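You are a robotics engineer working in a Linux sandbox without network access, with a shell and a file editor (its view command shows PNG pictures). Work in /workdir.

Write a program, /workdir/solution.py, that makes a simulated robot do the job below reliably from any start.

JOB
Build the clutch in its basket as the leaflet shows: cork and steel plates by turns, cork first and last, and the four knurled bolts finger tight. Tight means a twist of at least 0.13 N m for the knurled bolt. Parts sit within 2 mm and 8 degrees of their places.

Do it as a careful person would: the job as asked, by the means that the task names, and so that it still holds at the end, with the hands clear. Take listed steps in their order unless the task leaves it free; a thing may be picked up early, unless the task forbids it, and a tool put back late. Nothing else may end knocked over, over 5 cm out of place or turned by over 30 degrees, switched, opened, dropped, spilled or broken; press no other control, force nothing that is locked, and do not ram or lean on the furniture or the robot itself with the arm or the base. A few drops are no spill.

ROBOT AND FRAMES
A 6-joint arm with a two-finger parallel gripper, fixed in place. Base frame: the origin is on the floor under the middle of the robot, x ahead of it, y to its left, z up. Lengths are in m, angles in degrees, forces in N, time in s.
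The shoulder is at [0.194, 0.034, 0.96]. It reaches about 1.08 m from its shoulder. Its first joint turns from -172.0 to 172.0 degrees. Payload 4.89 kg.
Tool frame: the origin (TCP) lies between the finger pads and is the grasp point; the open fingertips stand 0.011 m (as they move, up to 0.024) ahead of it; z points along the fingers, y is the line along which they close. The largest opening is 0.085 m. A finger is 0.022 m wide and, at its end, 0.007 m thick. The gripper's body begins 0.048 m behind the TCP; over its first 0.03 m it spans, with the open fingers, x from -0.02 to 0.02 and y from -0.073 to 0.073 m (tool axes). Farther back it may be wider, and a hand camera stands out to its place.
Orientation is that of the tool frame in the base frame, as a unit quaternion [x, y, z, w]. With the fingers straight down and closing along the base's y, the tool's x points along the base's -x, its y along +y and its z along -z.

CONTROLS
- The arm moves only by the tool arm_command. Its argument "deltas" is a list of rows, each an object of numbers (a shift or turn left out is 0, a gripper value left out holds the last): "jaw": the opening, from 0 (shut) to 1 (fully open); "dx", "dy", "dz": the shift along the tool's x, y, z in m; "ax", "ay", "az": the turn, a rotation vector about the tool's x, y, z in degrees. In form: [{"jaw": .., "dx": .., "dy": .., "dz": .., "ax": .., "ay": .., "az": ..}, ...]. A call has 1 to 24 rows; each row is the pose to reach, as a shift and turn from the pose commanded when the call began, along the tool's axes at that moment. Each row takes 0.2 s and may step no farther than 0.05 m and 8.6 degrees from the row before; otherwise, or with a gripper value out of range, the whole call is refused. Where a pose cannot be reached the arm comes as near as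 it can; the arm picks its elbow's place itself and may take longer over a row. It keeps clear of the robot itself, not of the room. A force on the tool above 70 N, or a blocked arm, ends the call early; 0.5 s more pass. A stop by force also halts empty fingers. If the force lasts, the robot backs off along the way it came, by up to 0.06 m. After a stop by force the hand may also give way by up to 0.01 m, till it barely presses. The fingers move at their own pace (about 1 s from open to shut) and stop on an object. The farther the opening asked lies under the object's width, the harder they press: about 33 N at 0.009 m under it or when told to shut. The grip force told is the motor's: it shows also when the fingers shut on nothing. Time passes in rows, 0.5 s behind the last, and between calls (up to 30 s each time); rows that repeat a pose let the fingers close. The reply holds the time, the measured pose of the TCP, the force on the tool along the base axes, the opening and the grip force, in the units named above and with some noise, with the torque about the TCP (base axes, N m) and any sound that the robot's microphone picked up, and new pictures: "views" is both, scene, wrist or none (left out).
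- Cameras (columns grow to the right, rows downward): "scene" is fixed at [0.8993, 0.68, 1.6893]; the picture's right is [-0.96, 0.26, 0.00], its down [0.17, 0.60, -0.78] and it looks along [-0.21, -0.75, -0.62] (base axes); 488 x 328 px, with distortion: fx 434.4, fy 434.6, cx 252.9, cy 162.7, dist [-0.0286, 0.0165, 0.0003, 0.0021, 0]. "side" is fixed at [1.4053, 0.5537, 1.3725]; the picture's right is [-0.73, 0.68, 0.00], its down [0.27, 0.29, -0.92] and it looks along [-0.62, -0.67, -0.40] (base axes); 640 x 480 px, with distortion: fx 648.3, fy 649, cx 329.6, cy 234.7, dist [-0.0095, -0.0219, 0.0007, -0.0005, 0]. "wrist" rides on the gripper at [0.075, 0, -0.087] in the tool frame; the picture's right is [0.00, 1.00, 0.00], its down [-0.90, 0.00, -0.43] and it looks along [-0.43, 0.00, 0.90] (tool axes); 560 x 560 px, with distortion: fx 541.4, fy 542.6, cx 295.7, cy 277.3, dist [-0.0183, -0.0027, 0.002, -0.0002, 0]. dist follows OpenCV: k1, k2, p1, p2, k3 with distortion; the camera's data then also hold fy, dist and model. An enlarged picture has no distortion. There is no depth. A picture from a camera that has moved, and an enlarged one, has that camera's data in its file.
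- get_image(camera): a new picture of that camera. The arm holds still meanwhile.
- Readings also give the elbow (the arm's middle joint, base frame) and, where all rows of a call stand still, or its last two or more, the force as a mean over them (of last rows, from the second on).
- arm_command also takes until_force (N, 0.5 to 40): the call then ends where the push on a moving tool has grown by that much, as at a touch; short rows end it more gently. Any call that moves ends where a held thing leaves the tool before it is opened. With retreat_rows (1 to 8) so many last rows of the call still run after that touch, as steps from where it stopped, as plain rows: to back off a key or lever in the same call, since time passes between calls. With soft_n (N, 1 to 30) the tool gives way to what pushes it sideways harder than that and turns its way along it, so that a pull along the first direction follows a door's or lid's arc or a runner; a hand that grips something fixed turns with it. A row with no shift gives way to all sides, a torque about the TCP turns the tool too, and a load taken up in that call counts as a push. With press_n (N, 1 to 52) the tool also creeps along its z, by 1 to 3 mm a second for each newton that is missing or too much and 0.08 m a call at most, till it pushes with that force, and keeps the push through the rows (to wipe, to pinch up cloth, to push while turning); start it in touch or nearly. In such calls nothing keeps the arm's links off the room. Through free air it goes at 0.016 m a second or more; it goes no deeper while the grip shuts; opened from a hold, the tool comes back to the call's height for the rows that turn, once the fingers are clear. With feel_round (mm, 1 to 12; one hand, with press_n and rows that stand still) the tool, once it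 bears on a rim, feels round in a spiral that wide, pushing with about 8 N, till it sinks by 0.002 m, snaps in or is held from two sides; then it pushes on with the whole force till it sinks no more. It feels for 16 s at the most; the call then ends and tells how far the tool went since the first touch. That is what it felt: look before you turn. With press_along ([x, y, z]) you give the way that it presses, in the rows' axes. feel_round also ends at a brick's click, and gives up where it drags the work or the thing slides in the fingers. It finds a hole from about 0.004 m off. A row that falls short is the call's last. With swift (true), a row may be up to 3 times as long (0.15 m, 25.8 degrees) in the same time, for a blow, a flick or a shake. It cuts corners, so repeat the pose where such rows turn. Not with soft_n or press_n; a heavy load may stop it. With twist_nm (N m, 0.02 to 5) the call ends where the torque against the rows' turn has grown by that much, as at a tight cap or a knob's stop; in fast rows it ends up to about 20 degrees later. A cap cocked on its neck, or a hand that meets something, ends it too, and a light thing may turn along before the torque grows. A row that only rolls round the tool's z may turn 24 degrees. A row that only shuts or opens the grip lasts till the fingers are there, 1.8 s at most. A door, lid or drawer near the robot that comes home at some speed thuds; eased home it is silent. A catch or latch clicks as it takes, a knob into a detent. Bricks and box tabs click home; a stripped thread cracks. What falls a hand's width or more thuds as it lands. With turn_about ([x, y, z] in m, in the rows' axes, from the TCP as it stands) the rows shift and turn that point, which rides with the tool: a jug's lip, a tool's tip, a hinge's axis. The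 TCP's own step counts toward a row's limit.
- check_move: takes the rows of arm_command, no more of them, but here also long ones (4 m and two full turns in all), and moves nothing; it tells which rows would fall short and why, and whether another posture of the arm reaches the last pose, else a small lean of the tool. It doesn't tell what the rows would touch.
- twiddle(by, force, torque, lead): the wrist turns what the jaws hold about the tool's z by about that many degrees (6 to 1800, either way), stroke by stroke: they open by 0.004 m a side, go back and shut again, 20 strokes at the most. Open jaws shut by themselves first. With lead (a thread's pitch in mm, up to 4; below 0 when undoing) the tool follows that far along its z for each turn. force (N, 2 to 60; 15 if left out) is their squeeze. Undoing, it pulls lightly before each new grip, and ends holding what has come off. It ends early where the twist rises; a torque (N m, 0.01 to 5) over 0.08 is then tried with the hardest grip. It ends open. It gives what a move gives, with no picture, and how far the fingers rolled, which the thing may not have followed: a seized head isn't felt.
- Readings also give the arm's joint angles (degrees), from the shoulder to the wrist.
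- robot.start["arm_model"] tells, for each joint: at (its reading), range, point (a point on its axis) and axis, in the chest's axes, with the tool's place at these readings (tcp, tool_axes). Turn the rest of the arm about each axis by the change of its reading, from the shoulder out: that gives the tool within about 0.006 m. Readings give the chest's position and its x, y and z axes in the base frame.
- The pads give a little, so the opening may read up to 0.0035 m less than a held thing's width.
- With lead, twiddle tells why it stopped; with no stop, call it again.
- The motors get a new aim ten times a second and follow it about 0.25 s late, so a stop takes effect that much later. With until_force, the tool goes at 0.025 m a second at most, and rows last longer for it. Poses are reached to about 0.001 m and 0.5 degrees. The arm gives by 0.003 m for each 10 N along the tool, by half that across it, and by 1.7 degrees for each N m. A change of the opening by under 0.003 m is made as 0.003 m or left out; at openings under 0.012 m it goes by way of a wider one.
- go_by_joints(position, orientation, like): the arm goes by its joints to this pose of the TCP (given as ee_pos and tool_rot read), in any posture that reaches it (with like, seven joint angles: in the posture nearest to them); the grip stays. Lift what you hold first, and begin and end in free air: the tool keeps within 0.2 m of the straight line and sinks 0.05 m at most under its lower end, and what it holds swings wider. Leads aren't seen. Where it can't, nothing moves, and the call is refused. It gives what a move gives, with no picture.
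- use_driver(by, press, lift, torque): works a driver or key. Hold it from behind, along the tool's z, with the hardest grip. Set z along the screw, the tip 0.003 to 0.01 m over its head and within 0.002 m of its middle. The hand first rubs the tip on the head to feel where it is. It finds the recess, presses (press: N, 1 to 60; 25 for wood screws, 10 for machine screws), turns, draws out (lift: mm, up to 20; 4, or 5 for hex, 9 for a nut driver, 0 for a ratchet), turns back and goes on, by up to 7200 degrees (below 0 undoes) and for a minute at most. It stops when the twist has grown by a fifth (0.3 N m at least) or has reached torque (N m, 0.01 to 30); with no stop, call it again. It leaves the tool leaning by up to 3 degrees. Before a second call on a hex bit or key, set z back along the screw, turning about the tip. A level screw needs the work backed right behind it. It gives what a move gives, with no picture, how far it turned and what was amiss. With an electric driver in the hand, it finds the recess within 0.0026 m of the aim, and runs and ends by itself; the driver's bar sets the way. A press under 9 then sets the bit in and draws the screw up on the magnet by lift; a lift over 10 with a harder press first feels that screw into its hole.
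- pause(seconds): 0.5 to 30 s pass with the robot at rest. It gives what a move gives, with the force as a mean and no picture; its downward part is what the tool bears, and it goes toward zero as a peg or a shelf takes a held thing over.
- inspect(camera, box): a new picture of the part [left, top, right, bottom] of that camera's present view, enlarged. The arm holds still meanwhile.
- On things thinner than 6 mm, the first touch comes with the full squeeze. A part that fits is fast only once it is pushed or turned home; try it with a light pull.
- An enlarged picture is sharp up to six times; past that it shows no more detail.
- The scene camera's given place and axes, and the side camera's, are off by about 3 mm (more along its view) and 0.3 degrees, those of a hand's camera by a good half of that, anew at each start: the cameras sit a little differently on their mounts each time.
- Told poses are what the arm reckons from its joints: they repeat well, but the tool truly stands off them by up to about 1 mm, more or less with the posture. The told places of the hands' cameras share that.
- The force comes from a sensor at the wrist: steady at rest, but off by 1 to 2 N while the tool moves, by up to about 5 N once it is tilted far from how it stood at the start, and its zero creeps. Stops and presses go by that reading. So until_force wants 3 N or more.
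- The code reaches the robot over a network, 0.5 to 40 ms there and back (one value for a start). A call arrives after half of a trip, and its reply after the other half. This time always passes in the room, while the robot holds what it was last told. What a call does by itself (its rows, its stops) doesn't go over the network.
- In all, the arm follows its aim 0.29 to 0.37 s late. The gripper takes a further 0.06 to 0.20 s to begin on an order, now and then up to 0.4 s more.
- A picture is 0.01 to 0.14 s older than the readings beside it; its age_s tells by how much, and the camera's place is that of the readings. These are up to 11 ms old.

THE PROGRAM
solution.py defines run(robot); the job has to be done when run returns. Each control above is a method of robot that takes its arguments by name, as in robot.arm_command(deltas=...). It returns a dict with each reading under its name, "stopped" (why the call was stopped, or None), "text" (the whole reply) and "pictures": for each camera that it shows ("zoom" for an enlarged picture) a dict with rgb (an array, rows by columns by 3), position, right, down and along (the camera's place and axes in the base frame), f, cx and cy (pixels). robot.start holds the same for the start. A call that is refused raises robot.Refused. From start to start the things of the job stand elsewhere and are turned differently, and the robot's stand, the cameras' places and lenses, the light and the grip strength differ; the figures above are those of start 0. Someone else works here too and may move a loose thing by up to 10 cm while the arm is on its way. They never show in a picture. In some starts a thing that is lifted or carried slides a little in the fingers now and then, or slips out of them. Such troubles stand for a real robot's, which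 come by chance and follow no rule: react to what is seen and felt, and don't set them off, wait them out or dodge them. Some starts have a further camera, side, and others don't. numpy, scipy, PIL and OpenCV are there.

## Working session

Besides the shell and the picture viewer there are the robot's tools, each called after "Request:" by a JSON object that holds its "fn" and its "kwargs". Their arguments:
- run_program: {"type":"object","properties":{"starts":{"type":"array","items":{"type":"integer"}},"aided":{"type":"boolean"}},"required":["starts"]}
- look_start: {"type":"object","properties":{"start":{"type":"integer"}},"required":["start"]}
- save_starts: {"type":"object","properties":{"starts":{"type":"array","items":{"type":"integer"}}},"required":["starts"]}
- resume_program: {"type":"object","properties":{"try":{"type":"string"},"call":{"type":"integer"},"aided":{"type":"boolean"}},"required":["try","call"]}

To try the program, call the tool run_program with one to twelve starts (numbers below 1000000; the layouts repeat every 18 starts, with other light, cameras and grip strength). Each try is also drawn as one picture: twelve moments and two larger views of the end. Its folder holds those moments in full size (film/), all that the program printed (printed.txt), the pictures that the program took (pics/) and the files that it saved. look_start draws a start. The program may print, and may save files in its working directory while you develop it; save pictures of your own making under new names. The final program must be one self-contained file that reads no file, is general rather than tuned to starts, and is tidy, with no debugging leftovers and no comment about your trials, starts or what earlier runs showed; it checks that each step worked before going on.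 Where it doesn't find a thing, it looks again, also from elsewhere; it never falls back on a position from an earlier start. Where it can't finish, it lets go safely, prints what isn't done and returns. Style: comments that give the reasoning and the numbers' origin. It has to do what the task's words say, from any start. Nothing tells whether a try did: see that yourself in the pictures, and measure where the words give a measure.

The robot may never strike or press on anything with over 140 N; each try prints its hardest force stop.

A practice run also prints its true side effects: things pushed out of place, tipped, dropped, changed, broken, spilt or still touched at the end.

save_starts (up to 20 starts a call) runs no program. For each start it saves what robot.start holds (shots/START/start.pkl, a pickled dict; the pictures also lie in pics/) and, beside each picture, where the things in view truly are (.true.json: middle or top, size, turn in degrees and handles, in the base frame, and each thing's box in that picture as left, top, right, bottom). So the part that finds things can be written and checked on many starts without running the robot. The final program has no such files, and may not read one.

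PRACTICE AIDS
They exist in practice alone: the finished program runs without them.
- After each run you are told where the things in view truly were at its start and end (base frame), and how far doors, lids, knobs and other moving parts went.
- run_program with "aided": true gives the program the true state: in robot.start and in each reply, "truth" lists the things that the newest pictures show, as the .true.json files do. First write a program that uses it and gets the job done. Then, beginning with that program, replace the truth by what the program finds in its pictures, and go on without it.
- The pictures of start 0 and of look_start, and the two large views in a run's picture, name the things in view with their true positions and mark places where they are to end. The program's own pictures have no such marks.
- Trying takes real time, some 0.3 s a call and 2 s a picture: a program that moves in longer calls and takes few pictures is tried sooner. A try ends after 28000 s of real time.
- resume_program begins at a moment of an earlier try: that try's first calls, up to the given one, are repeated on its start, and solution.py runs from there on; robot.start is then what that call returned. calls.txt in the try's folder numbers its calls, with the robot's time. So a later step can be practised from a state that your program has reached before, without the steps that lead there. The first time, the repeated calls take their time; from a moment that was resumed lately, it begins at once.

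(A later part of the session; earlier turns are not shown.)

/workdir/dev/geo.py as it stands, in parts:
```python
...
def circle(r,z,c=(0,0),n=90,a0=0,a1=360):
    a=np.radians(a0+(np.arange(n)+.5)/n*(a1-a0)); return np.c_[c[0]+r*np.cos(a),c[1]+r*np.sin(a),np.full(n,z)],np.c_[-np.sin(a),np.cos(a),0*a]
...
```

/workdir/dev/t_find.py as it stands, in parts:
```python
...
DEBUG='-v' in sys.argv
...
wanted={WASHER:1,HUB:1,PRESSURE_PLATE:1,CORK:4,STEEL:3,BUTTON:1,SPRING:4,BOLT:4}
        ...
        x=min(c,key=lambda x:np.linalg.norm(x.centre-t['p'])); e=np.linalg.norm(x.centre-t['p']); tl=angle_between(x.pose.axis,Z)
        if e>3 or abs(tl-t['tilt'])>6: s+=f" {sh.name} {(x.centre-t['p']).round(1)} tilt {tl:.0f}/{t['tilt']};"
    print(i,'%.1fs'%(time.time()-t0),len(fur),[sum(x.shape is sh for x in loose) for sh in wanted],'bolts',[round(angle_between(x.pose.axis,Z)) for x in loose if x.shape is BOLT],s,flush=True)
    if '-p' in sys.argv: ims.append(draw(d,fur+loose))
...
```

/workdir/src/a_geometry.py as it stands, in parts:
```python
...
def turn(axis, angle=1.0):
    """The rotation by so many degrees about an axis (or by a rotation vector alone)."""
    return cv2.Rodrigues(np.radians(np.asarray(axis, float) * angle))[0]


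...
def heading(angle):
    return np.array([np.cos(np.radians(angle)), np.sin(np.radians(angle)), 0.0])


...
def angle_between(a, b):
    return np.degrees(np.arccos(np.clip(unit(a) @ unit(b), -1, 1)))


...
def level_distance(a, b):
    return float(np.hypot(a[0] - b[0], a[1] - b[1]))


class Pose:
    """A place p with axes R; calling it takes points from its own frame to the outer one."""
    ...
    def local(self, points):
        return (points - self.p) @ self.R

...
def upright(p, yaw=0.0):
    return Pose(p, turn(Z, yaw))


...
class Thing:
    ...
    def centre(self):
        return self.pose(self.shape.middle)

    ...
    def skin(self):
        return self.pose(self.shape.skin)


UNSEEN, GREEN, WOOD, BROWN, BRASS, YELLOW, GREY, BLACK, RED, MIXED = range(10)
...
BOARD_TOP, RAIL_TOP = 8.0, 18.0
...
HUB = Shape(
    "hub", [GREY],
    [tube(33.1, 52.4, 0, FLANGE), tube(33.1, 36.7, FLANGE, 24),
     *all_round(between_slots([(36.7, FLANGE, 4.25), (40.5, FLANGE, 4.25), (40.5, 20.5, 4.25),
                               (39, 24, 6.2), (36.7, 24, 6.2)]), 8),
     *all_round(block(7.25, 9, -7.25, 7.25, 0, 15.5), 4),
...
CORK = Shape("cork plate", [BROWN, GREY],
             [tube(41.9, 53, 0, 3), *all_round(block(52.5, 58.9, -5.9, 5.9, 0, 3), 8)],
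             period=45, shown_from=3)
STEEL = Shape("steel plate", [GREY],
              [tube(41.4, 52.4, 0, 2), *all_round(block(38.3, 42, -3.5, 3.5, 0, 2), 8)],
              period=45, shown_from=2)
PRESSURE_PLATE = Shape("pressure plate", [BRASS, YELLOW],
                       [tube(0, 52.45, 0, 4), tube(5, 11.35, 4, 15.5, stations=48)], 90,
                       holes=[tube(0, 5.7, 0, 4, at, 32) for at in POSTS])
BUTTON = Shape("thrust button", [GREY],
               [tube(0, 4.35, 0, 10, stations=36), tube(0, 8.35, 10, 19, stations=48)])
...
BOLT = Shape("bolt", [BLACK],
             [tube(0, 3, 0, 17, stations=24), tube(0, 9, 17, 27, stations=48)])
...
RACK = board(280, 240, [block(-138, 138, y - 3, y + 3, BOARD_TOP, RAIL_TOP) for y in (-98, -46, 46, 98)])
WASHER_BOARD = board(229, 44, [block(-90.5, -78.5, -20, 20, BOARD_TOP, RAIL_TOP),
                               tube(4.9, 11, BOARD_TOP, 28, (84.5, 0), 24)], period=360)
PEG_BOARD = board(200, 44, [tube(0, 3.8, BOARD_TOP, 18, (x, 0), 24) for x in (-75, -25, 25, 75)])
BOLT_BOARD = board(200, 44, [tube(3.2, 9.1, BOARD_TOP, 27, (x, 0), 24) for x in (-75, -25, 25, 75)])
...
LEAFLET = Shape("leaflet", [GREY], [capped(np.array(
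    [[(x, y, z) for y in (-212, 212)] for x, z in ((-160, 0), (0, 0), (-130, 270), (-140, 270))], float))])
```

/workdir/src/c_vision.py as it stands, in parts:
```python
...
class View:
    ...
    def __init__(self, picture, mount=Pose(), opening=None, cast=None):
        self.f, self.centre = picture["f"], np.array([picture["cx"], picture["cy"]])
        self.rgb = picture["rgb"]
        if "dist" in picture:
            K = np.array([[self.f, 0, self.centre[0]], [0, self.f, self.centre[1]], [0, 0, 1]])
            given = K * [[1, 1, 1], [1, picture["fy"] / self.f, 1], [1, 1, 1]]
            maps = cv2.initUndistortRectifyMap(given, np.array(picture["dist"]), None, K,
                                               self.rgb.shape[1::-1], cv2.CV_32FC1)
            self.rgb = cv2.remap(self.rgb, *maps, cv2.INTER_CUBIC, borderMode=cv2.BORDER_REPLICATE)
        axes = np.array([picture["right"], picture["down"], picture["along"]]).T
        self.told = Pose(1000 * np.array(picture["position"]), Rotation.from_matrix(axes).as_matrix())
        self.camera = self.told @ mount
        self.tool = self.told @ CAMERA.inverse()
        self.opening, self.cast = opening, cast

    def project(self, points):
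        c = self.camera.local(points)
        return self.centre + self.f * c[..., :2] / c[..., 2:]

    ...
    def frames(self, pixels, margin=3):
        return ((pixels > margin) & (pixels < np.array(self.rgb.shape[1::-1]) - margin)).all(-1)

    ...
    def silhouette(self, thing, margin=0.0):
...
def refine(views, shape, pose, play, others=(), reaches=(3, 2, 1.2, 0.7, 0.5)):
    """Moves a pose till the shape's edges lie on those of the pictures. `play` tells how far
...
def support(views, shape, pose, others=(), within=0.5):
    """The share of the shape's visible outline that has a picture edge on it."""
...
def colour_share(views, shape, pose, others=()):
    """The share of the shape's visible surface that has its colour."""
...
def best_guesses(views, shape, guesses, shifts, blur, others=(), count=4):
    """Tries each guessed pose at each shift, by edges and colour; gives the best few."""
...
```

```bash
cd /workdir && cat > src/d_bench.py <<'E'


# --------------------------------------------------------------------------------------------
# Finding the things on the bench
# --------------------------------------------------------------------------------------------

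LARGE = (PRESSURE_PLATE, HUB, CORK, STEEL, WASHER)  # what may lie on top comes first
SMALL = (SPRING, BOLT, BUTTON)
LIKELY = 0.3  # right poses have a likeness of 0.45 to 0.95, empty places of under 0.2


def tilts(*angles, step):
    """Turns that lay the upright axis over by these angles, toward all sides."""
    return [turn(heading(a), angle) for angle in angles
            for a in np.linspace(0, 360, max(1, round(360 * np.sin(np.radians(angle)) / step)), False)]


def lattice(level, step, heights=(0,)):
    across = np.arange(-level, level + step / 2, step)
    return np.array(list(itertools.product(across, across, heights)), float)


def likeness(views, shape, pose, others):
    """How well a pose explains the pictures, from 0 to 1: by edges, less where the colour is
    wrong. Half a part in its own colour is enough, as bright metal mirrors what is round it."""
    colour = colour_share(views, shape, pose, others)
    return support(views, shape, pose, others) * min(1, 0.2 + 1.6 * colour)


def resting(shape, R, point):
    """The pose, so turned, whose middle is over a point and whose lowest part is level with it."""
    points = (shape.skin - shape.middle) @ R.T
    return Pose(point - R @ shape.middle - Z * points[:, 2].min(), R)


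def identify(views, shape, spot, others):
    """How a part lies that shows over a spot of the bench's top: its pose and likeness."""
    def best(poses):
        # Nothing lies under the bench's top.
        scores = [likeness(views, shape, pose, others)
                  * (1 if pose(shape.skin)[:, 2].min() > spot[2] - 3 else 0.5) for pose in poses]
        return poses[np.argmax(scores)], max(scores)

    def settled(pose):
        pose = refine(views, shape, pose, (4, 5, 6, 0.1), others, (4, 2.6))
        if shape.period:
            turned = [pose @ upright(0 * Z, a) for a in np.arange(0, shape.period, 3)]
            pose, = best_guesses(views, shape, turned, lattice(1, 1), 1.0, others, 1)
        return refine(views, shape, pose, (3, 4, 4, 4), others, (2, 1.2, 0.7))

    if shape in SMALL:
        lying = tilts(0, 22, 48, 70, 90, step=21) + ([] if shape is SPRING else tilts(112, 180, step=30))
        guesses = best_guesses(views, shape, [resting(shape, R, spot) for R in lying],
                               lattice(7.5, 1.5, range(0, 23, 2)), 0.9, others, 6)
        return best([refine(views, shape, pose, (3, 3, 12, 12), others, (2, 1.2, 0.7)) for pose in guesses])
    poses = []
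    for lying in (tilts(0, step=1), tilts(8, 17, step=8)):
        guesses = [resting(shape, R, spot + Z * lift) for R in lying for lift in (0, BOARD_TOP, RAIL_TOP)]
        guesses = best_guesses(views, shape, guesses, lattice(10, 2, (0, 3)), 1.6, others, len(poses) + 1)
        poses += [settled(pose) for pose in guesses]
        pose, like = best(poses)
        if like > 0.55:
            break
    return pose, like


# How a part shows from above: its colours, the heights at which it may show, the ring that it
# fills and the ring that it leaves free.
MARKS = {PRESSURE_PLATE: ([BRASS, YELLOW], (6, 20), (0, 50), (56, 62)),
         HUB: ([GREY], (6,), (0, 50), (56, 62)),
         CORK: ([BROWN], (6, 20), (43, 52), (30, 38)),
         STEEL: ([GREY], (6, 20), (43, 51), (28, 35)),
         WASHER: ([BRASS, YELLOW], (6, 20), (11, 17), (20, 24)),
         SPRING: ([YELLOW], (12, 20), (0, 8), (18, 23)),
         BOLT: ([BLACK], (12, 20, 32), (0, 8), (20, 25)),
         BUTTON: ([GREY], (12, 20, 32), (0, 6), (16, 21))}


class Plan:
    """A piece of the bench from above, put together from the labels of several pictures.
    Rows run along the x axis of `frame`, whose origin is the piece's middle."""
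    CELL = 2.0

    def __init__(self, views, frame, depth, width):
        self.views, self.frame = views, frame
        self.size = np.int32([depth / self.CELL, width / self.CELL])
        self.labels = [view.labels.copy() for view in views]

    def place(self, cell, height=0.0):
        return self.frame([*self.CELL * (cell - self.size / 2), height])

    def cells(self, points):
        return np.int32(np.rint(self.frame.local(points)[:, :2] / self.CELL + self.size / 2))

    def hide(self, thing, margin=1.0):
        for view, labels in zip(self.views, self.labels):
            labels[view.silhouette(thing, margin)] = UNSEEN

    def share(self, colours, height):
        """Per cell, the share of the pictures that show one of the colours at that height."""
        hits = seen = np.zeros(self.size, np.uint8)
        table = np.uint8(np.isin(np.arange(256), colours))
        for view, labels in zip(self.views, self.labels):
            origin, row, column = (view.camera.local(self.place(np.array(cell), height))
                                   for cell in ((0, 0), (1, 0), (0, 1)))
            warped = cv2.warpPerspective(
                labels, view.matrix @ np.array([column - origin, row - origin, origin]).T,
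                self.size[::-1], flags=cv2.INTER_NEAREST | cv2.WARP_INVERSE_MAP)
            hits, seen = hits + cv2.LUT(warped, table), seen + (warped != UNSEEN)
        return np.float32(hits) / np.maximum(seen, 1)

    def ring(self, share, inner, outer):
        """The mean of a map over a ring round each cell."""
        n = int(outer / self.CELL) + 1
        radius = self.CELL * np.hypot(*np.mgrid[-n:n + 1, -n:n + 1])
        kernel = np.float32((radius >= inner) & (radius <= outer))
        return cv2.filter2D(share, -1, kernel / kernel.sum(), borderType=cv2.BORDER_CONSTANT)

    def spots(self, shape, allowed=1):
        """The spots of the bench's top over which the shape's mark shows, the clearest first."""
        colours, heights, filled, free = MARKS[shape]
        shares = [self.share(colours, height) for height in heights]
        score = allowed * np.max([self.ring(s, *filled) - 0.7 * self.ring(s, *free) for s in shares], 0)
        while score.max() > 0.22:
            cell = np.array(np.unravel_index(score.argmax(), score.shape))
            yield self.place(cell), score.max()
            cv2.circle(score, cell[::-1], int(max(filled[1], 18) / self.CELL), 0, -1)

    def views_of(self, point, radius, count=3):
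        """The pictures that show most of what is round a point, the nearest first."""
        round_it = point + [r * heading(a) for r in (radius, radius / 2) for a in range(0, 360, 30)]

        def shown(view):
            pixels = view.project(round_it)
            u, v = np.int32(pixels[view.frames(pixels)]).T
            return (view.labels[v, u] != UNSEEN).sum() / len(round_it)
        views = sorted(self.views, key=lambda v: np.linalg.norm(v.camera.p - point) / 3000 - shown(v))
        return views[:1] + [view for view in views[1:count] if shown(view) > 0.3]


def bench_top(plan):
    """The cells that belong to the bench: all that its green encloses."""
    parts, _ = ndimage.label(cv2.blur(plan.share([GREEN], 0), (7, 7)) > 0.9)
    green = np.argwhere(parts == np.bincount(parts.ravel(), minlength=2)[1:].argmax() + 1)
    top = cv2.fillConvexPoly(np.zeros(plan.size, np.uint8), cv2.convexHull(np.int32(green[:, ::-1])), 1)
    return cv2.dilate(top, np.ones((9, 9)))


def find_leaflet(plan, top):
    """The leaflet's stand, as a list of one or none: the largest patch of paper that hides the
    bench, whose straight edge toward the robot is its foot."""
    patch = (cv2.blur(plan.share([GREY, RED, BLACK, BRASS, BROWN, MIXED], 0), (5, 5)) > 0.7) * top
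    parts, count = ndimage.label(cv2.morphologyEx(patch, cv2.MORPH_OPEN, np.ones((9, 9))))
    areas = plan.CELL ** 2 * np.bincount(parts.ravel(), minlength=2)[1:]
    if areas.max() < 2 * np.pi * HUB.radius ** 2:
        return []
    points = plan.CELL * (np.argwhere(parts == areas.argmax() + 1) - plan.size / 2)

    def front(yaw):
        ahead = points @ heading(yaw)[:2]
        return points[ahead > np.percentile(ahead, 99.8) - 6]
    yaw = max(np.arange(-50, 50, 0.5), key=lambda a: len(front(a)))
    ahead, along = (front(yaw) @ turn(Z, yaw)[:2, :2]).T
    foot = upright(0 * Z, yaw) @ Pose([ahead.max() + 3, (along.min() + along.max()) / 2, 0])
    return [Thing(LEAFLET, plan.frame @ foot)]


def find_boards(plan, others):
    """The wooden boards: of each size the rectangle that holds most wood, with green round it."""
    wood, green = (cv2.resize(plan.share([colour], BOARD_TOP), None, fx=0.5, fy=0.5,
                              interpolation=cv2.INTER_AREA) for colour in (WOOD, GREEN))
    cell, boards, yaws = 2 * plan.CELL, [], np.arange(0, 180, 4)
    for shapes, count in (([RACK], 2), ([PEG_BOARD, BOLT_BOARD, WASHER_BOARD], 3)):
        n = int(shapes[0].radius / cell) + 5
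        cells = cell * np.dstack([*np.mgrid[-n:n + 1, -n:n + 1], np.zeros((2 * n + 1,) * 2)])
        scores = []
        for yaw in yaws:
            beyond = (abs(cells @ turn(Z, yaw)) - shapes[0].skin.max(0))[..., :2].max(2)
            inside, rim = (np.float32(m / m.sum()) for m in (beyond < 0, (beyond > 0) & (beyond < 9)))
            scores.append(cv2.filter2D(wood - 2 * green, -1, inside) + cv2.filter2D(green - wood, -1, rim) / 2)
        scores = np.array(scores)
        for _ in range(count):
            if scores.max() < 0.4:
                break
            yaw, *at = np.unravel_index(scores.argmax(), scores.shape)
            pose = upright(plan.place(2 * np.array(at) + 0.5), plan.frame.yaw + yaws[yaw])
            views, fits = plan.views_of(pose.p, shapes[0].radius, 4), []
            for shape in shapes:
                guesses = [pose @ upright(0 * Z, half + a) for half in range(0, shape.period, 180) for a in (-2, 0, 2)]
                guess, = best_guesses(views, shape, guesses, lattice(20, 2), 2, others, 1)
                fits.append(Thing(shape, refine(views, shape, guess, (4, 0.1, 0.01, 2), others, (2.4, 1.5))))
            boards.append(max(fits, key=lambda t: support(views, t.shape, t.pose, others)))
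            taken = cv2.convexHull(plan.cells(boards[-1].skin)[:, ::-1] // 2)
            taken = cv2.dilate(cv2.fillConvexPoly(np.zeros(wood.shape, np.uint8), taken, 1), np.ones((3, 3))) > 0
            wood[taken] = scores[:, taken] = 0
    return boards


def find_parts(plan, shape, count, others, allowed=1):
    """Up to so many parts of a shape. They are hidden in the plan, so that their colours don't
    mislead the search for the next shape."""
    found = []
    for spot, _ in itertools.islice(plan.spots(shape, allowed), count + 2):
        pose, like = identify(plan.views_of(spot, shape.radius + 8), shape, spot, others + found)
        thing = Thing(shape, pose)
        print("  ", shape.name, spot.round(), round(_, 2), thing.centre.round(), round(like, 2)) if DEBUG else 0
        if like > LIKELY and all(np.linalg.norm(thing.centre - t.centre) > 10 for t in found):
            found.append(thing)
            plan.hide(thing)
            if len(found) == count:
                break
    return found


def find_things(views, basket, known, wanted):
    """Surveys the bench: gives its furniture (leaflet and boards) and the loose parts. From so
    far up the small ones are only placed roughly, and a few of them may be false."""
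    plan = Plan(views, basket @ Pose(-70 * X), 760, 1560)
    top = bench_top(plan)
    for thing in known:
        plan.hide(thing)
    furniture = find_leaflet(plan, top)
    for thing in furniture:
        plan.hide(thing, 6)
    furniture += find_boards(plan, known)
    loose = []
    for shape in LARGE:
        if wanted[shape]:
            loose += find_parts(plan, shape, wanted[shape], known + loose, top)
    for shape in SMALL:
        for spot, _ in itertools.islice(plan.spots(shape, top), wanted[shape] and wanted[shape] + 2):
            print("  ", shape.name, spot.round(), round(_, 2)) if DEBUG else 0
            loose.append(Thing(shape, Pose(spot)))
    return furniture, loose
E
python3 - <<'E'
s=open('/workdir/src/c_vision.py').read()
s=s.replace('''        if "dist" in picture:
            K = np.array([[self.f, 0, self.centre[0]], [0, self.f, self.centre[1]], [0, 0, 1]])
            given = K * [[1, 1, 1], [1, picture["fy"] / self.f, 1], [1, 1, 1]]
            maps = cv2.initUndistortRectifyMap(given, np.array(picture["dist"]), None, K,
''','''        self.matrix = np.array([[self.f, 0, self.centre[0]], [0, self.f, self.centre[1]], [0, 0, 1]])
        if "dist" in picture:
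            given = self.matrix * [[1, 1, 1], [1, picture["fy"] / self.f, 1], [1, 1, 1]]
            maps = cv2.initUndistortRectifyMap(given, np.array(picture["dist"]), None, self.matrix,
''')
open('/workdir/src/c_vision.py','w').write(s)
s=open('/workdir/dev/t_find.py').read()
s=s.replace("        if e>3 or abs(tl-t['tilt'])>6:","        if sh in SMALL: e=level_distance(x.centre,t['p'])/3; tl=t['tilt']\n        if e>3 or abs(tl-t['tilt'])>4:").replace("'bolts',[round(angle_between(x.pose.axis,Z)) for x in loose if x.shape is BOLT],","")
open('/workdir/dev/t_find.py','w').write(s)
E
python3 dev/t_find.py 17 6 -v -p
```

```text
   pressure plate [ 417. -636.  740.] 0.95 [ 418. -637.  758.] 0.76
   hub [ 462. -257.  740.] 0.9 [ 458. -255.  762.] 0.55
   cork plate [ 726. -272.  740.] 0.99 [ 726. -273.  757.] 0.74
   cork plate [ 624. -171.  740.] 0.98 [ 624. -171.  758.] 0.69
   cork plate [ 832. -166.  740.] 0.98 [ 832. -167.  758.] 0.64
   cork plate [730. -65. 740.] 0.97 [730. -65. 758.] 0.65
   steel plate [ 477. -502.  740.] 1.0 [ 477. -502.  757.] 0.9
   steel plate [ 385. -393.  740.] 1.0 [ 385. -392.  757.] 0.95
   steel plate [ 269. -486.  740.] 1.0 [ 269. -487.  759.] 0.95
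   thrust washer [ 746. -391.  740.] 1.0 [ 746. -391.  759.] 0.76
   spring [ 957. -259.  740.] 0.97
   spring [1026. -213.  740.] 0.96
   spring [594. -84. 740.] 0.73
   spring [761.  74. 740.] 0.63
   bolt [ 200. -751.  740.] 0.86
   bolt [ 305. -689.  740.] 0.84
   bolt [ 300. -334.  740.] 0.71
   bolt [ 206. -627.  740.] 0.55
   bolt [ 156. -614.  740.] 0.55
   bolt [ 517. -117.  740.] 0.47
   thrust button [ 319. -389.  740.] 1.0
   thrust button [856. 223. 740.] 0.84
   thrust button [693.  60. 740.] 0.81
17 5.6s 6 [1, 1, 1, 4, 3, 3, 4, 6] 
   pressure plate [ 316. -684.  740.] 0.81 [ 314. -684.  763.] 0.82
   hub [ 415. -407.  740.] 0.98 [ 414. -407.  763.] 0.61
   cork plate [ 655. -416.  740.] 0.95 [ 655. -416.  756.] 0.75
   cork plate [ 762. -310.  740.] 0.94 [ 761. -310.  758.] 0.74
   cork plate [ 660. -208.  740.] 0.91 [ 659. -207.  758.] 0.68
   cork plate [ 554. -314.  740.] 0.91 [ 553. -313.  758.] 0.71
   steel plate [ 313. -554.  740.] 1.0 [ 313. -554.  758.] 0.9
   steel plate [ 207. -660.  740.] 1.0 [ 207. -660.  758.] 0.95
   steel plate [ 416. -654.  740.] 0.99 [ 415. -656.  758.] 0.92
   thrust washer [ 671. -542.  740.] 1.0 [ 672. -542.  759.] 0.78
   spring [ 807. -415.  740.] 0.82
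   spring [ 865. -150.  740.] 0.71
   spring [741. -20. 740.] 0.59
   spring [686. -69. 740.] 0.39
   bolt [ 249. -869.  740.] 0.98
   bolt [  93. -815.  740.] 0.94
   bolt [ 730. -955.  740.] 0.79
   bolt [ 101. -653.  740.] 0.6
   bolt [ 238. -855.  740.] 0.58
   bolt [ 153. -818.  740.] 0.55
   thrust button [ 642. -669.  740.] 1.0
   thrust button [ 313. -393.  740.] 0.85
   thrust button [819.  83. 740.] 0.83
6 4.8s 6 [1, 1, 1, 4, 3, 3, 4, 6]  thrust washer [-0.2 -0.1  0. ] tilt 6/0;
```

```bash
cd /workdir && ls && ls src dev runs && wc -l src/*.py dev/*.py && cat src/a_geometry.py
```

```text
dev
pics
runs
shots
solution.py
src
start0
dev:
base.py
base2.py
base3.py
f_basket.py
f_boards.py
f_parts.py
fit.py
g1.py
g2.py
g3.py
g4.py
geo.py
kin.py
load.py
mont.py
survey_run.py
t_col.py
t_find.py
t_lay.py
t_red.py
x13.pkl

runs:
002_start13
003_start13
004_start13
005_start13
006_start13
007_start13
008_start13
009_start13
010_start0
010_start1
010_start2
010_start3
010_start4
010_start5
011_start10
011_start11
011_start12
011_start13
011_start14
011_start15
011_start16
011_start5
011_start6
011_start7
011_start8
011_start9
012_start11
012_start17
012_start6
012_start7

src:
a_geometry.py
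b_arm.py
c_vision.py
d_bench.py
  298 src/a_geometry.py
  212 src/b_arm.py
  281 src/c_vision.py
  234 src/d_bench.py
   60 dev/base.py
   47 dev/base2.py
   32 dev/base3.py
   15 dev/f_basket.py
   21 dev/f_boards.py
   44 dev/f_parts.py
   44 dev/fit.py
    9 dev/g1.py
   18 dev/g2.py
   16 dev/g3.py
   32 dev/g4.py
   63 dev/geo.py
   32 dev/kin.py
   35 dev/load.py
   14 dev/mont.py
   48 dev/survey_run.py
   41 dev/t_col.py
   43 dev/t_find.py
   15 dev/t_lay.py
   20 dev/t_red.py
 1674 total
"""Builds the clutch in its basket, in the leaflet's order: thrust washer, hub, cork and steel
plates by turns (cork first and last), pressure plate, thrust button, four springs, four bolts.

Every part is found by fitting a model of its edges to pictures of the hand camera, is measured
once more between the fingers just before it goes in, and is looked at after it was let go.

Lengths are in mm and angles in degrees; only the calls to the robot are in metres.
"""
import functools
import itertools

import cv2
import numpy as np
from scipy import ndimage
from scipy.spatial import cKDTree
from scipy.spatial.transform import Rotation

cv2.setNumThreads(1)

# --------------------------------------------------------------------------------------------
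# Poses
# --------------------------------------------------------------------------------------------

X, Y, Z = np.eye(3)


def unit(v):
    return v / np.maximum(np.linalg.norm(v, axis=-1, keepdims=True), 1e-9)


def turn(axis, angle=1.0):
    """The rotation by so many degrees about an axis (or by a rotation vector alone)."""
    return cv2.Rodrigues(np.radians(np.asarray(axis, float) * angle))[0]


def turn_vector(R):
    return Rotation.from_matrix(R).as_rotvec(degrees=True)


def heading(angle):
    return np.array([np.cos(np.radians(angle)), np.sin(np.radians(angle)), 0.0])


def bearing(v):
    return np.degrees(np.arctan2(v[1], v[0]))


def angle_between(a, b):
    return np.degrees(np.arccos(np.clip(unit(a) @ unit(b), -1, 1)))


def swing(a, b):
    """The shortest rotation that takes direction a to direction b."""
    axis = np.cross(a, b)
    return turn(unit(axis) if np.linalg.norm(axis) > 1e-9 else X, angle_between(a, b))


def wrap(angle, period=360.0):
    return (angle + period / 2) % period - period / 2


def level_distance(a, b):
    return float(np.hypot(a[0] - b[0], a[1] - b[1]))


class Pose:
    """A place p with axes R; calling it takes points from its own frame to the outer one."""

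    def __init__(self, p=(0, 0, 0), R=np.eye(3)):
        self.p, self.R = np.array(p, float), R

    def __call__(self, points):
        return np.asarray(points, float) @ self.R.T + self.p

    def __matmul__(self, other):
        return Pose(self(other.p), self.R @ other.R)

    def __add__(self, shift):
        return Pose(self.p + shift, self.R)

    def inverse(self):
        return Pose(-self.p @ self.R, self.R.T)

    def local(self, points):
        return (points - self.p) @ self.R

    def turned(self, R, about):
        return Pose(about + R @ (self.p - about), R @ self.R)

    @property
    def axis(self):
        return self.R[:, 2]

    @property
    def yaw(self):
        return bearing(self.R[:, 0])


def upright(p, yaw=0.0):
    return Pose(p, turn(Z, yaw))


# --------------------------------------------------------------------------------------------
# Shapes
# --------------------------------------------------------------------------------------------
# A body is a grid of points (corners of a cross-section by stations along a sweep) that closes
# on itself in both directions.

def revolved(section, at=(0, 0), stations=72):
    """The body that a cross-section of (radius, height) corners sweeps round an upright axis."""
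    r, z = np.array(section, float).T[:, :, None]
    a = np.linspace(0, 2 * np.pi, stations, endpoint=False)
    return np.stack([at[0] + r * np.cos(a), at[1] + r * np.sin(a), z + 0 * a], -1)


def tube(inner, outer, foot, top, at=(0, 0), stations=72):
    return revolved([(inner, foot), (outer, foot), (outer, top), (inner, top)], at, stations)


def capped(grid):
    """Closes an open sweep by drawing each end together in its middle."""
    ends = [np.broadcast_to(grid[:, [i]].mean(0), grid[:, :1].shape) for i in (0, -1)]
    return np.concatenate([ends[0], grid, ends[1]], 1)


def block(x0, x1, y0, y1, foot, top):
    corners = [(x0, foot), (x1, foot), (x1, top), (x0, top)]
    return capped(np.array([[(x, y, z) for y in (y0, y1)] for x, z in corners], float))


def between_slots(section):
    """An eighth of a wall with slots every 45 degrees; corners are (radius, height, half slot)."""
    r, z, half = np.array(section, float).T[:, :, None]
    edge = np.arcsin(half / r)
    a = edge + np.linspace(0, 1, 9) * (np.pi / 4 - 2 * edge)
    return capped(np.stack([r * np.cos(a), r * np.sin(a), z + 0 * a], -1))


def all_round(body, count):
    return [body @ turn(Z, 360 * i / count).T for i in range(count)]


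def patch_points(grid, spacing):
    """Points all over the faces of a body."""
    corners = [grid, np.roll(grid, -1, 0), np.roll(grid, -1, 1), np.roll(grid, (-1, -1), (0, 1))]
    points = []
    for a, b, c, d in zip(*corners):
        u = np.linspace(0, 1, int(np.linalg.norm(b - a, axis=1).max() / spacing) + 2)
        v = np.linspace(0, 1, int(np.linalg.norm([c - a, d - b], axis=2).max() / spacing) + 2)
        u, v = u[:, None, None, None], v[:, None, None]
        points.append(((1 - v) * (a + u * (b - a)) + v * (c + u * (d - c))).reshape(-1, 3))
    return np.concatenate(points)


def edge_samples(grid, spacing):
    """Rows of (point, direction, normal of one face, normal of the other) along a body's edges."""
    across, along = np.roll(grid, -1, 0), np.roll(grid, -1, 1)
    area = np.cross(np.roll(across, -1, 1) - grid, along - across)
    normal = unit(area) * np.sign((area * grid).sum())
    rows = []
    for end, axis in ((along, 0), (across, 1)):
        a, b, n, m = (v.reshape(-1, 3) for v in (grid, end, normal, np.roll(normal, 1, axis)))
        length = np.linalg.norm(b - a, axis=1)
        real = (length > 0.1) & (abs(n).sum(1) > 0.5) & (abs(m).sum(1) > 0.5)
        for i in np.flatnonzero(real & ((n * m).sum(1) < 0.99999)):
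            count = max(1, round(length[i] / spacing))
            for t in (np.arange(count) + 0.5) / count:
                rows.append([a[i] + t * (b[i] - a[i]), (b[i] - a[i]) / length[i], n[i], m[i]])
    return np.array(rows)


class Shape:
    """A rigid thing's edges (to find it in pictures) and volume (what it hides and blocks).

    `period` is the turn about its axis after which it looks the same, 0 for a round thing.
    `plain` bodies add volume but no edges; `holes` are bores right through. Edges below
    `shown_from` don't count: the narrow sides of plates and boards lie in shadow or mirror it.
    """

    def __init__(self, name, colours, bodies, period=0, plain=(), holes=(), shown_from=0):
        self.name, self.colours, self.period = name, colours, period
        corners = np.concatenate([b.reshape(-1, 3) for b in [*bodies, *plain]])
        self.radius = np.hypot(corners[:, 0], corners[:, 1]).max()
        self.height = corners[:, 2].max()
        self.middle = Z * self.height / 2

        # None of the shapes has a gap along its axis, so two height maps hold the volume.
        self.cell = max(self.radius / 130, 0.2)
        self.size = 2 * int(self.radius / self.cell) + 5
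        self.foot = np.full(self.size ** 2, np.inf)
        self.top = -self.foot
        for body in [*bodies, *plain]:
            points = patch_points(body, 0.65 * self.cell)
            np.minimum.at(self.foot, self.cell_of(points), points[:, 2])
            np.maximum.at(self.top, self.cell_of(points), points[:, 2])
        for hole in holes:
            self.top[self.cell_of(patch_points(hole, 0.65 * self.cell))] = -np.inf

        spacing = float(np.clip(self.radius / 25, 0.8, 3.0))
        edges = np.concatenate([edge_samples(body, spacing) for body in bodies])
        point, _, n, m = edges.transpose(1, 0, 2)
        # Where bodies join, an edge of one lies in the face of the other and doesn't show.
        out = min(2 * self.cell, 1.5)
        buried = self.holds(point + out * (n - 0.4 * m)) | self.holds(point + out * (m - 0.4 * n))
        edges = edges[~buried & (point[:, 2] > shown_from - 0.1)]
        # A bore's wall faces inward.
        inward = np.array([[1, 1, 1], [1, 1, 1], [-1, -1, 1], [-1, -1, 1]])
        self.edges = np.concatenate([edges, *[edge_samples(h, spacing) * inward for h in holes]])

        self.mesh = float(np.clip(self.radius / 25, 1.5, max(2.5, self.height / 25)))
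        skin = np.concatenate([patch_points(b, 0.8 * self.mesh) for b in [*bodies, *plain]])
        self.skin = skin[np.unique(np.round(skin / self.mesh), axis=0, return_index=True)[1]]
        for hole in holes:
            self.skin = self.skin[np.isfinite(self.top[self.cell_of(self.skin)])]
        # In random order, so that the first few are a fair sample.
        self.edges, self.skin = map(np.random.default_rng(0).permutation, (self.edges, self.skin))

    def cell_of(self, points):
        ij = np.rint(points[..., :2] / self.cell).astype(int) + self.size // 2
        ij = np.clip(ij, 0, self.size - 1)
        return ij[..., 0] * self.size + ij[..., 1]

    def holds(self, points):
        cell, z = self.cell_of(points), points[..., 2]
        return (z > self.foot[cell]) & (z < self.top[cell])


class Thing:
    def __init__(self, shape, pose):
        self.shape, self.pose = shape, pose

    @property
    def centre(self):
        return self.pose(self.shape.middle)

    @property
    def skin(self):
        return self.pose(self.shape.skin)


UNSEEN, GREEN, WOOD, BROWN, BRASS, YELLOW, GREY, BLACK, RED, MIXED = range(10)

# All dimensions were measured in close pictures taken from several sides. A shape's origin is
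# the middle of its foot, as it stands in the finished clutch.
POSTS = [26.0 * heading(45 + 90 * i) for i in range(4)]
POST_TOP, FLANGE = 48.0, 4.0
BASE_SIDE = 139.4
BASKET_FLOOR, BASKET_RIM = 33.6, 67.5
BOARD_TOP, RAIL_TOP = 8.0, 18.0

BASKET = Shape(
    "basket", [GREY, RED, BLACK],
    [block(-69.7, 69.7, -69.7, 69.7, 0, 7.3), tube(0, 58.55, 22, BASKET_FLOOR),
     block(-6.9, 6.9, -6.9, 6.9, BASKET_FLOOR, 53),
     revolved([(0, 53), (6.6, 53), (4.5, 56.9), (0, 56.9)], stations=36),
     *all_round(between_slots([(54.5, BASKET_FLOOR, 6.63), (58.55, BASKET_FLOOR, 6.63),
                               (58.55, 63, 6.63), (58.55, BASKET_RIM, 9.4),
                               (56.4, BASKET_RIM, 9.4), (54.5, 63, 6.63)]), 8)],
    period=90, plain=[tube(0, 67, 7.3, 22)])
WASHER = Shape("thrust washer", [BRASS, YELLOW], [tube(9.95, 17.8, 0, 2)], shown_from=2)
HUB = Shape(
    "hub", [GREY],
    [tube(33.1, 52.4, 0, FLANGE), tube(33.1, 36.7, FLANGE, 24),
     *all_round(between_slots([(36.7, FLANGE, 4.25), (40.5, FLANGE, 4.25), (40.5, 20.5, 4.25),
                               (39, 24, 6.2), (36.7, 24, 6.2)]), 8),
     *all_round(block(7.25, 9, -7.25, 7.25, 0, 15.5), 4),
     *[tube(3.1, 4.9, FLANGE, POST_TOP, at, 24) for at in POSTS]],
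    period=90, plain=[tube(10.3, 33.1, 0, FLANGE), tube(9, 14.2, FLANGE, 15.6)])
CORK = Shape("cork plate", [BROWN, GREY],
             [tube(41.9, 53, 0, 3), *all_round(block(52.5, 58.9, -5.9, 5.9, 0, 3), 8)],
             period=45, shown_from=3)
STEEL = Shape("steel plate", [GREY],
              [tube(41.4, 52.4, 0, 2), *all_round(block(38.3, 42, -3.5, 3.5, 0, 2), 8)],
              period=45, shown_from=2)
PRESSURE_PLATE = Shape("pressure plate", [BRASS, YELLOW],
                       [tube(0, 52.45, 0, 4), tube(5, 11.35, 4, 15.5, stations=48)], 90,
                       holes=[tube(0, 5.7, 0, 4, at, 32) for at in POSTS])
BUTTON = Shape("thrust button", [GREY],
               [tube(0, 4.35, 0, 10, stations=36), tube(0, 8.35, 10, 19, stations=48)])
SPRING = Shape("spring", [YELLOW, BRASS], [tube(5.6, 8, 0, 24, stations=48)])
BOLT = Shape("bolt", [BLACK],
             [tube(0, 3, 0, 17, stations=24), tube(0, 9, 17, 27, stations=48)])



def board(length, width, fittings, period=180):
    plank = block(-length / 2, length / 2, -width / 2, width / 2, 0, BOARD_TOP)
    return Shape("board", [WOOD], [plank, *fittings], period, shown_from=BOARD_TOP)


RACK = board(280, 240, [block(-138, 138, y - 3, y + 3, BOARD_TOP, RAIL_TOP) for y in (-98, -46, 46, 98)])
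WASHER_BOARD = board(229, 44, [block(-90.5, -78.5, -20, 20, BOARD_TOP, RAIL_TOP),
                               tube(4.9, 11, BOARD_TOP, 28, (84.5, 0), 24)], period=360)
PEG_BOARD = board(200, 44, [tube(0, 3.8, BOARD_TOP, 18, (x, 0), 24) for x in (-75, -25, 25, 75)])
BOLT_BOARD = board(200, 44, [tube(3.2, 9.1, BOARD_TOP, 27, (x, 0), 24) for x in (-75, -25, 25, 75)])
# An A3 sheet that leans back by 27 degrees; its origin is the middle of its lower edge.
LEAFLET = Shape("leaflet", [GREY], [capped(np.array(
    [[(x, y, z) for y in (-212, 212)] for x, z in ((-160, 0), (0, 0), (-130, 270), (-140, 270))], float))])
```

```bash
cd /workdir && cat src/b_arm.py
```

```text
# --------------------------------------------------------------------------------------------
# The arm
# --------------------------------------------------------------------------------------------

OPEN = 85.0
# The hand camera in the tool frame (axes: right, down, along), as the task gives it.
CAMERA_AXIS = unit(np.array([-0.4302, 0.0, 0.9027]))
CAMERA = Pose([74.8, 0, -86.7], np.array([Y, np.cross(CAMERA_AXIS, Y), CAMERA_AXIS]).T)
STRAIGHT_DOWN = 25.5  # the tool's lean at which the camera looks straight down


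def fingertip(opening):
    """How far the tips stand ahead of the TCP: the fingers swing on links 57 mm long, which
    gives the task's 11 mm when open and 24 mm when nearly shut."""
    return np.sqrt(57.06 ** 2 - (opening / 2 - 5) ** 2) - 32


def tool_axes(side, lean=0.0):
    """Fingers down with the camera toward the bearing `side`; a lean raises the camera."""
    x = heading(side)
    return np.array([x, np.cross(-Z, x), -Z]).T @ turn(Y, lean)


class Kinematics:
    """Joint angles in closed form, for the posture that the arm starts in (elbow up)."""

    def __init__(self, start):
        model = start["arm_model"]
        chest = np.array(start["chest position"])
        point, axis = 1000 * (np.array(model["point"]) + chest), np.array(model["axis"])
        tcp = 1000 * (np.array(model["tcp"]) + chest)
        self.base = point[0]
        self.upper_arm = np.linalg.norm(np.cross(point[3] - point[1], axis[1]))
        self.forearm = np.linalg.norm(np.cross(point[4] - point[3], axis[1]))
        self.offset = (point[5] - point[0]) @ axis[1]
        self.wrist = abs((tcp - point[5]) @ axis[5])
        self.hand = (tcp - point[5]) @ axis[6]
        self.low, self.high = np.delete(np.array(model["range"]), 2, 0).T  # one is a dummy

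    def joints(self, tool):
        """The six angles for a tool pose, or None where it is out of reach."""
        x, z = tool.R[:, 0], tool.axis
        w = tool.p - self.hand * z - self.base
        reach = np.hypot(w[0], w[1])
        if reach < 2 * self.offset:
            return None
        pan = bearing(w) - np.degrees(np.arcsin(self.offset / reach))
        out, side = heading(pan), heading(pan + 90)
        link = unit(np.cross(z, side))
        far, high = (w - self.wrist * link) @ np.array([out, Z]).T
        bend = (far ** 2 + high ** 2 - self.upper_arm ** 2 - self.forearm ** 2) \
            / (2 * self.upper_arm * self.forearm)
        if abs(bend) > 1:
            return None
        elbow = np.degrees(np.arccos(bend))
        lift = bearing([high, far]) - bearing(self.upper_arm * X + self.forearm * heading(elbow))
        pitch = bearing([link @ out, -link[2]])
        roll = bearing([-x @ link, -x @ np.cross(z, link)])
        return np.array([pan, lift, elbow, lift + elbow - pitch, angle_between(z, side), roll])

    def axes(self, joints):
        pan, lift, elbow, wrist, yaw, roll = joints
        side = heading(pan + 90)
        link = turn(side, lift + elbow - wrist) @ heading(pan)
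        z = turn(link, -yaw) @ side
        x = turn(z, roll) @ -link
        return np.array([x, np.cross(z, x), z]).T

    def allows(self, tool):
        """Whether a pose is reached with room to spare: clear of the joints' ends, and of the
        stretched elbow and folded wrist, where small moves need large turns."""
        q = self.joints(tool)
        return (q is not None and (q > self.low + 4).all() and (q < self.high - 4).all()
                and q[2] > 14 and 18 < q[4] < 162)

    def housings(self, tool):
        """The middles of the wrist's three motor housings."""
        side = heading(self.joints(tool)[0] + 90)
        last = tool.p - self.hand * tool.axis
        middle = last - self.wrist * unit(np.cross(tool.axis, side))
        return np.array([last, middle, middle - self.offset * side])

    def path(self, start, end, step=45.0):
        """Rows from one pose to another. The TCP goes straight; the tool turns as it would
        with evenly turning joints, so that it never meets the end of the last joint."""
        q0, q1 = self.joints(start), self.joints(end)
        if q0 is None or q1 is None or np.linalg.norm(turn_vector(start.R.T @ end.R)) < 8 \
                and abs(q1[5] - q0[5]) < 180:
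            whole = turn_vector(start.R.T @ end.R)
            sweep, axes = np.linalg.norm(whole), lambda t: start.R @ turn(whole, t)
        else:
            def axes(t):
                return self.axes(q0 + t * (q1 - q0))
            sweep = 10 * max(np.linalg.norm(turn_vector(axes(t).T @ axes(t + 0.1)))
                             for t in np.arange(10) / 10)
        count = max(1, int(np.ceil(max(np.linalg.norm(end.p - start.p) / step, sweep / 8))))
        return [Pose(start.p + t * (end.p - start.p), axes(t))
                for t in np.arange(1, count + 1) / count]


class Arm:
    """Moves the tool and takes pictures.

    Rows count from the commanded pose, which the readings don't give, so it is carried along
    in `aim`. `pose` is where the tool is known to be: it differs from the aim by up to a
    millimetre and half a degree, an error that stays as it is during short shifts.
    """

    def __init__(self, robot):
        self.robot = robot
        self.kinematics = Kinematics(robot.start)
        self.mount = Pose()  # the camera's true place relative to its told one
        self.lens = robot.start["pictures"]["wrist"]
        self.adopt(robot.start)

    def adopt(self, reply):
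        """Takes the pose from the readings, after a call that chose its own way."""
        self.reply = reply
        self.aim = self.pose = self.read_pose()

    def read_pose(self):
        return Pose(1000 * np.array(self.reply["ee_pos"]),
                    Rotation.from_quat(self.reply["tool_rot"]).as_matrix())

    @property
    def opening(self):
        return 1000 * self.reply["gripper_width"]

    def send(self, poses, opening=None, **options):
        """One call with these poses as rows; tells whether it ran to its end."""
        rows = []
        for pose in poses:
            step = self.aim.inverse() @ pose
            row = dict(zip(("dx", "dy", "dz", "ax", "ay", "az"),
                           map(float, [*step.p / 1000, *turn_vector(step.R)])))
            if opening is not None:
                row["jaw"] = float(np.clip(opening / OPEN, 0, 1))
            rows.append(row)
        self.reply = self.robot.arm_command(deltas=rows, **options)
        before, end = self.aim, poses[-1]
        if "press_n" in options or level_distance(self.read_pose().p, end.p) > 3 \
                and "until_force" not in options:
            self.adopt(self.reply)
            return False
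        if self.reply["stopped"]:
            # The aim is left on the rows' line, as far along as the tool got.
            way = unit(end.p - before.p)
            end = before + way * ((self.read_pose().p - self.pose.p) @ way)
            if "until_force" not in options:
                self.adopt(self.reply)
                return False
        self.aim, self.pose = end, self.pose @ before.inverse() @ end
        return not self.reply["stopped"]

    def follow(self, poses, opening=None, **options):
        """Runs through any number of rows; 20 rows of 8 degrees stay under half a turn."""
        return all(self.send(poses[i:i + 20], opening, **options) for i in range(0, len(poses), 20))

    def move(self, target, opening=None, step=45.0):
        """To a pose in free air, with two more rows there for the arm to settle."""
        done = self.follow(self.kinematics.path(self.aim, target, step) + [target] * 2, opening)
        self.pose = self.aim
        return done

    def shift(self, by, opening=None, step=20.0):
        target = self.aim + by
        return self.follow(self.kinematics.path(self.aim, target, step) + [target], opening)

    def feel(self, by, force=4.0):
        """Shifts slowly until something pushes back; tells whether something did."""
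        return not self.follow(self.kinematics.path(self.aim, self.aim + by, 2.0), until_force=force)

    def grip(self, opening):
        self.send([self.aim] * 3, opening)

    def look(self, at=None, radius=None):
        """A picture of the hand camera, enlarged on a ball round `at` if that is given."""
        if at is None:
            picture = self.robot.get_image(camera="wrist")["pictures"]["wrist"]
        else:
            x, y, depth = (self.pose @ CAMERA @ self.mount).local(at)
            lens, size = self.lens, self.lens["rgb"].shape[0]
            half = np.clip(lens["f"] * radius / depth, size / 12, size / 2)  # six times at most
            u, v = np.clip([lens["cx"] + lens["f"] * x / depth, lens["cy"] + lens["f"] * y / depth],
                           half, size - half)
            box = [int(c) for c in (u - half, v - half, u + half, v + half)]
            picture = self.robot.inspect(camera="wrist", box=box)["pictures"]["zoom"]
        view = View(picture, self.mount, self.opening)
        # The camera's told place is the finest reading of the tool's pose. The aim is drawn
        # toward it only slowly, which evens out the error of each single move.
        self.pose = view.tool
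        error = turn_vector(self.pose.R @ self.aim.R.T)
        self.aim = Pose(self.aim.p + 0.5 * (self.pose.p - self.aim.p), turn(error, 0.1) @ self.aim.R)
        return view


def view_pose(target, distance, side, lean):
    """The tool pose from which the camera has a point in the middle of its picture."""
    R = tool_axes(side, lean)
    return Pose(target - R @ CAMERA(Z * distance), R)


def finger_boxes(opening):
    """The two fingers as boxes (low corner, high corner) in the tool frame: pad, the link
    behind it, and the knuckle."""
    y, tip = opening / 2, fingertip(opening)
    one = np.array([[(-11, y, tip - 37.5), (11, y + 7, tip)],
                    [(-7.5, y + 7, tip - 37.5), (7.5, y + 13, tip - 3)],
                    [(-14, y + 1, tip - 70), (14, y + 27, tip - 33)]])
    return np.concatenate([one, np.sort(one * [1, -1, 1], axis=1)])
```

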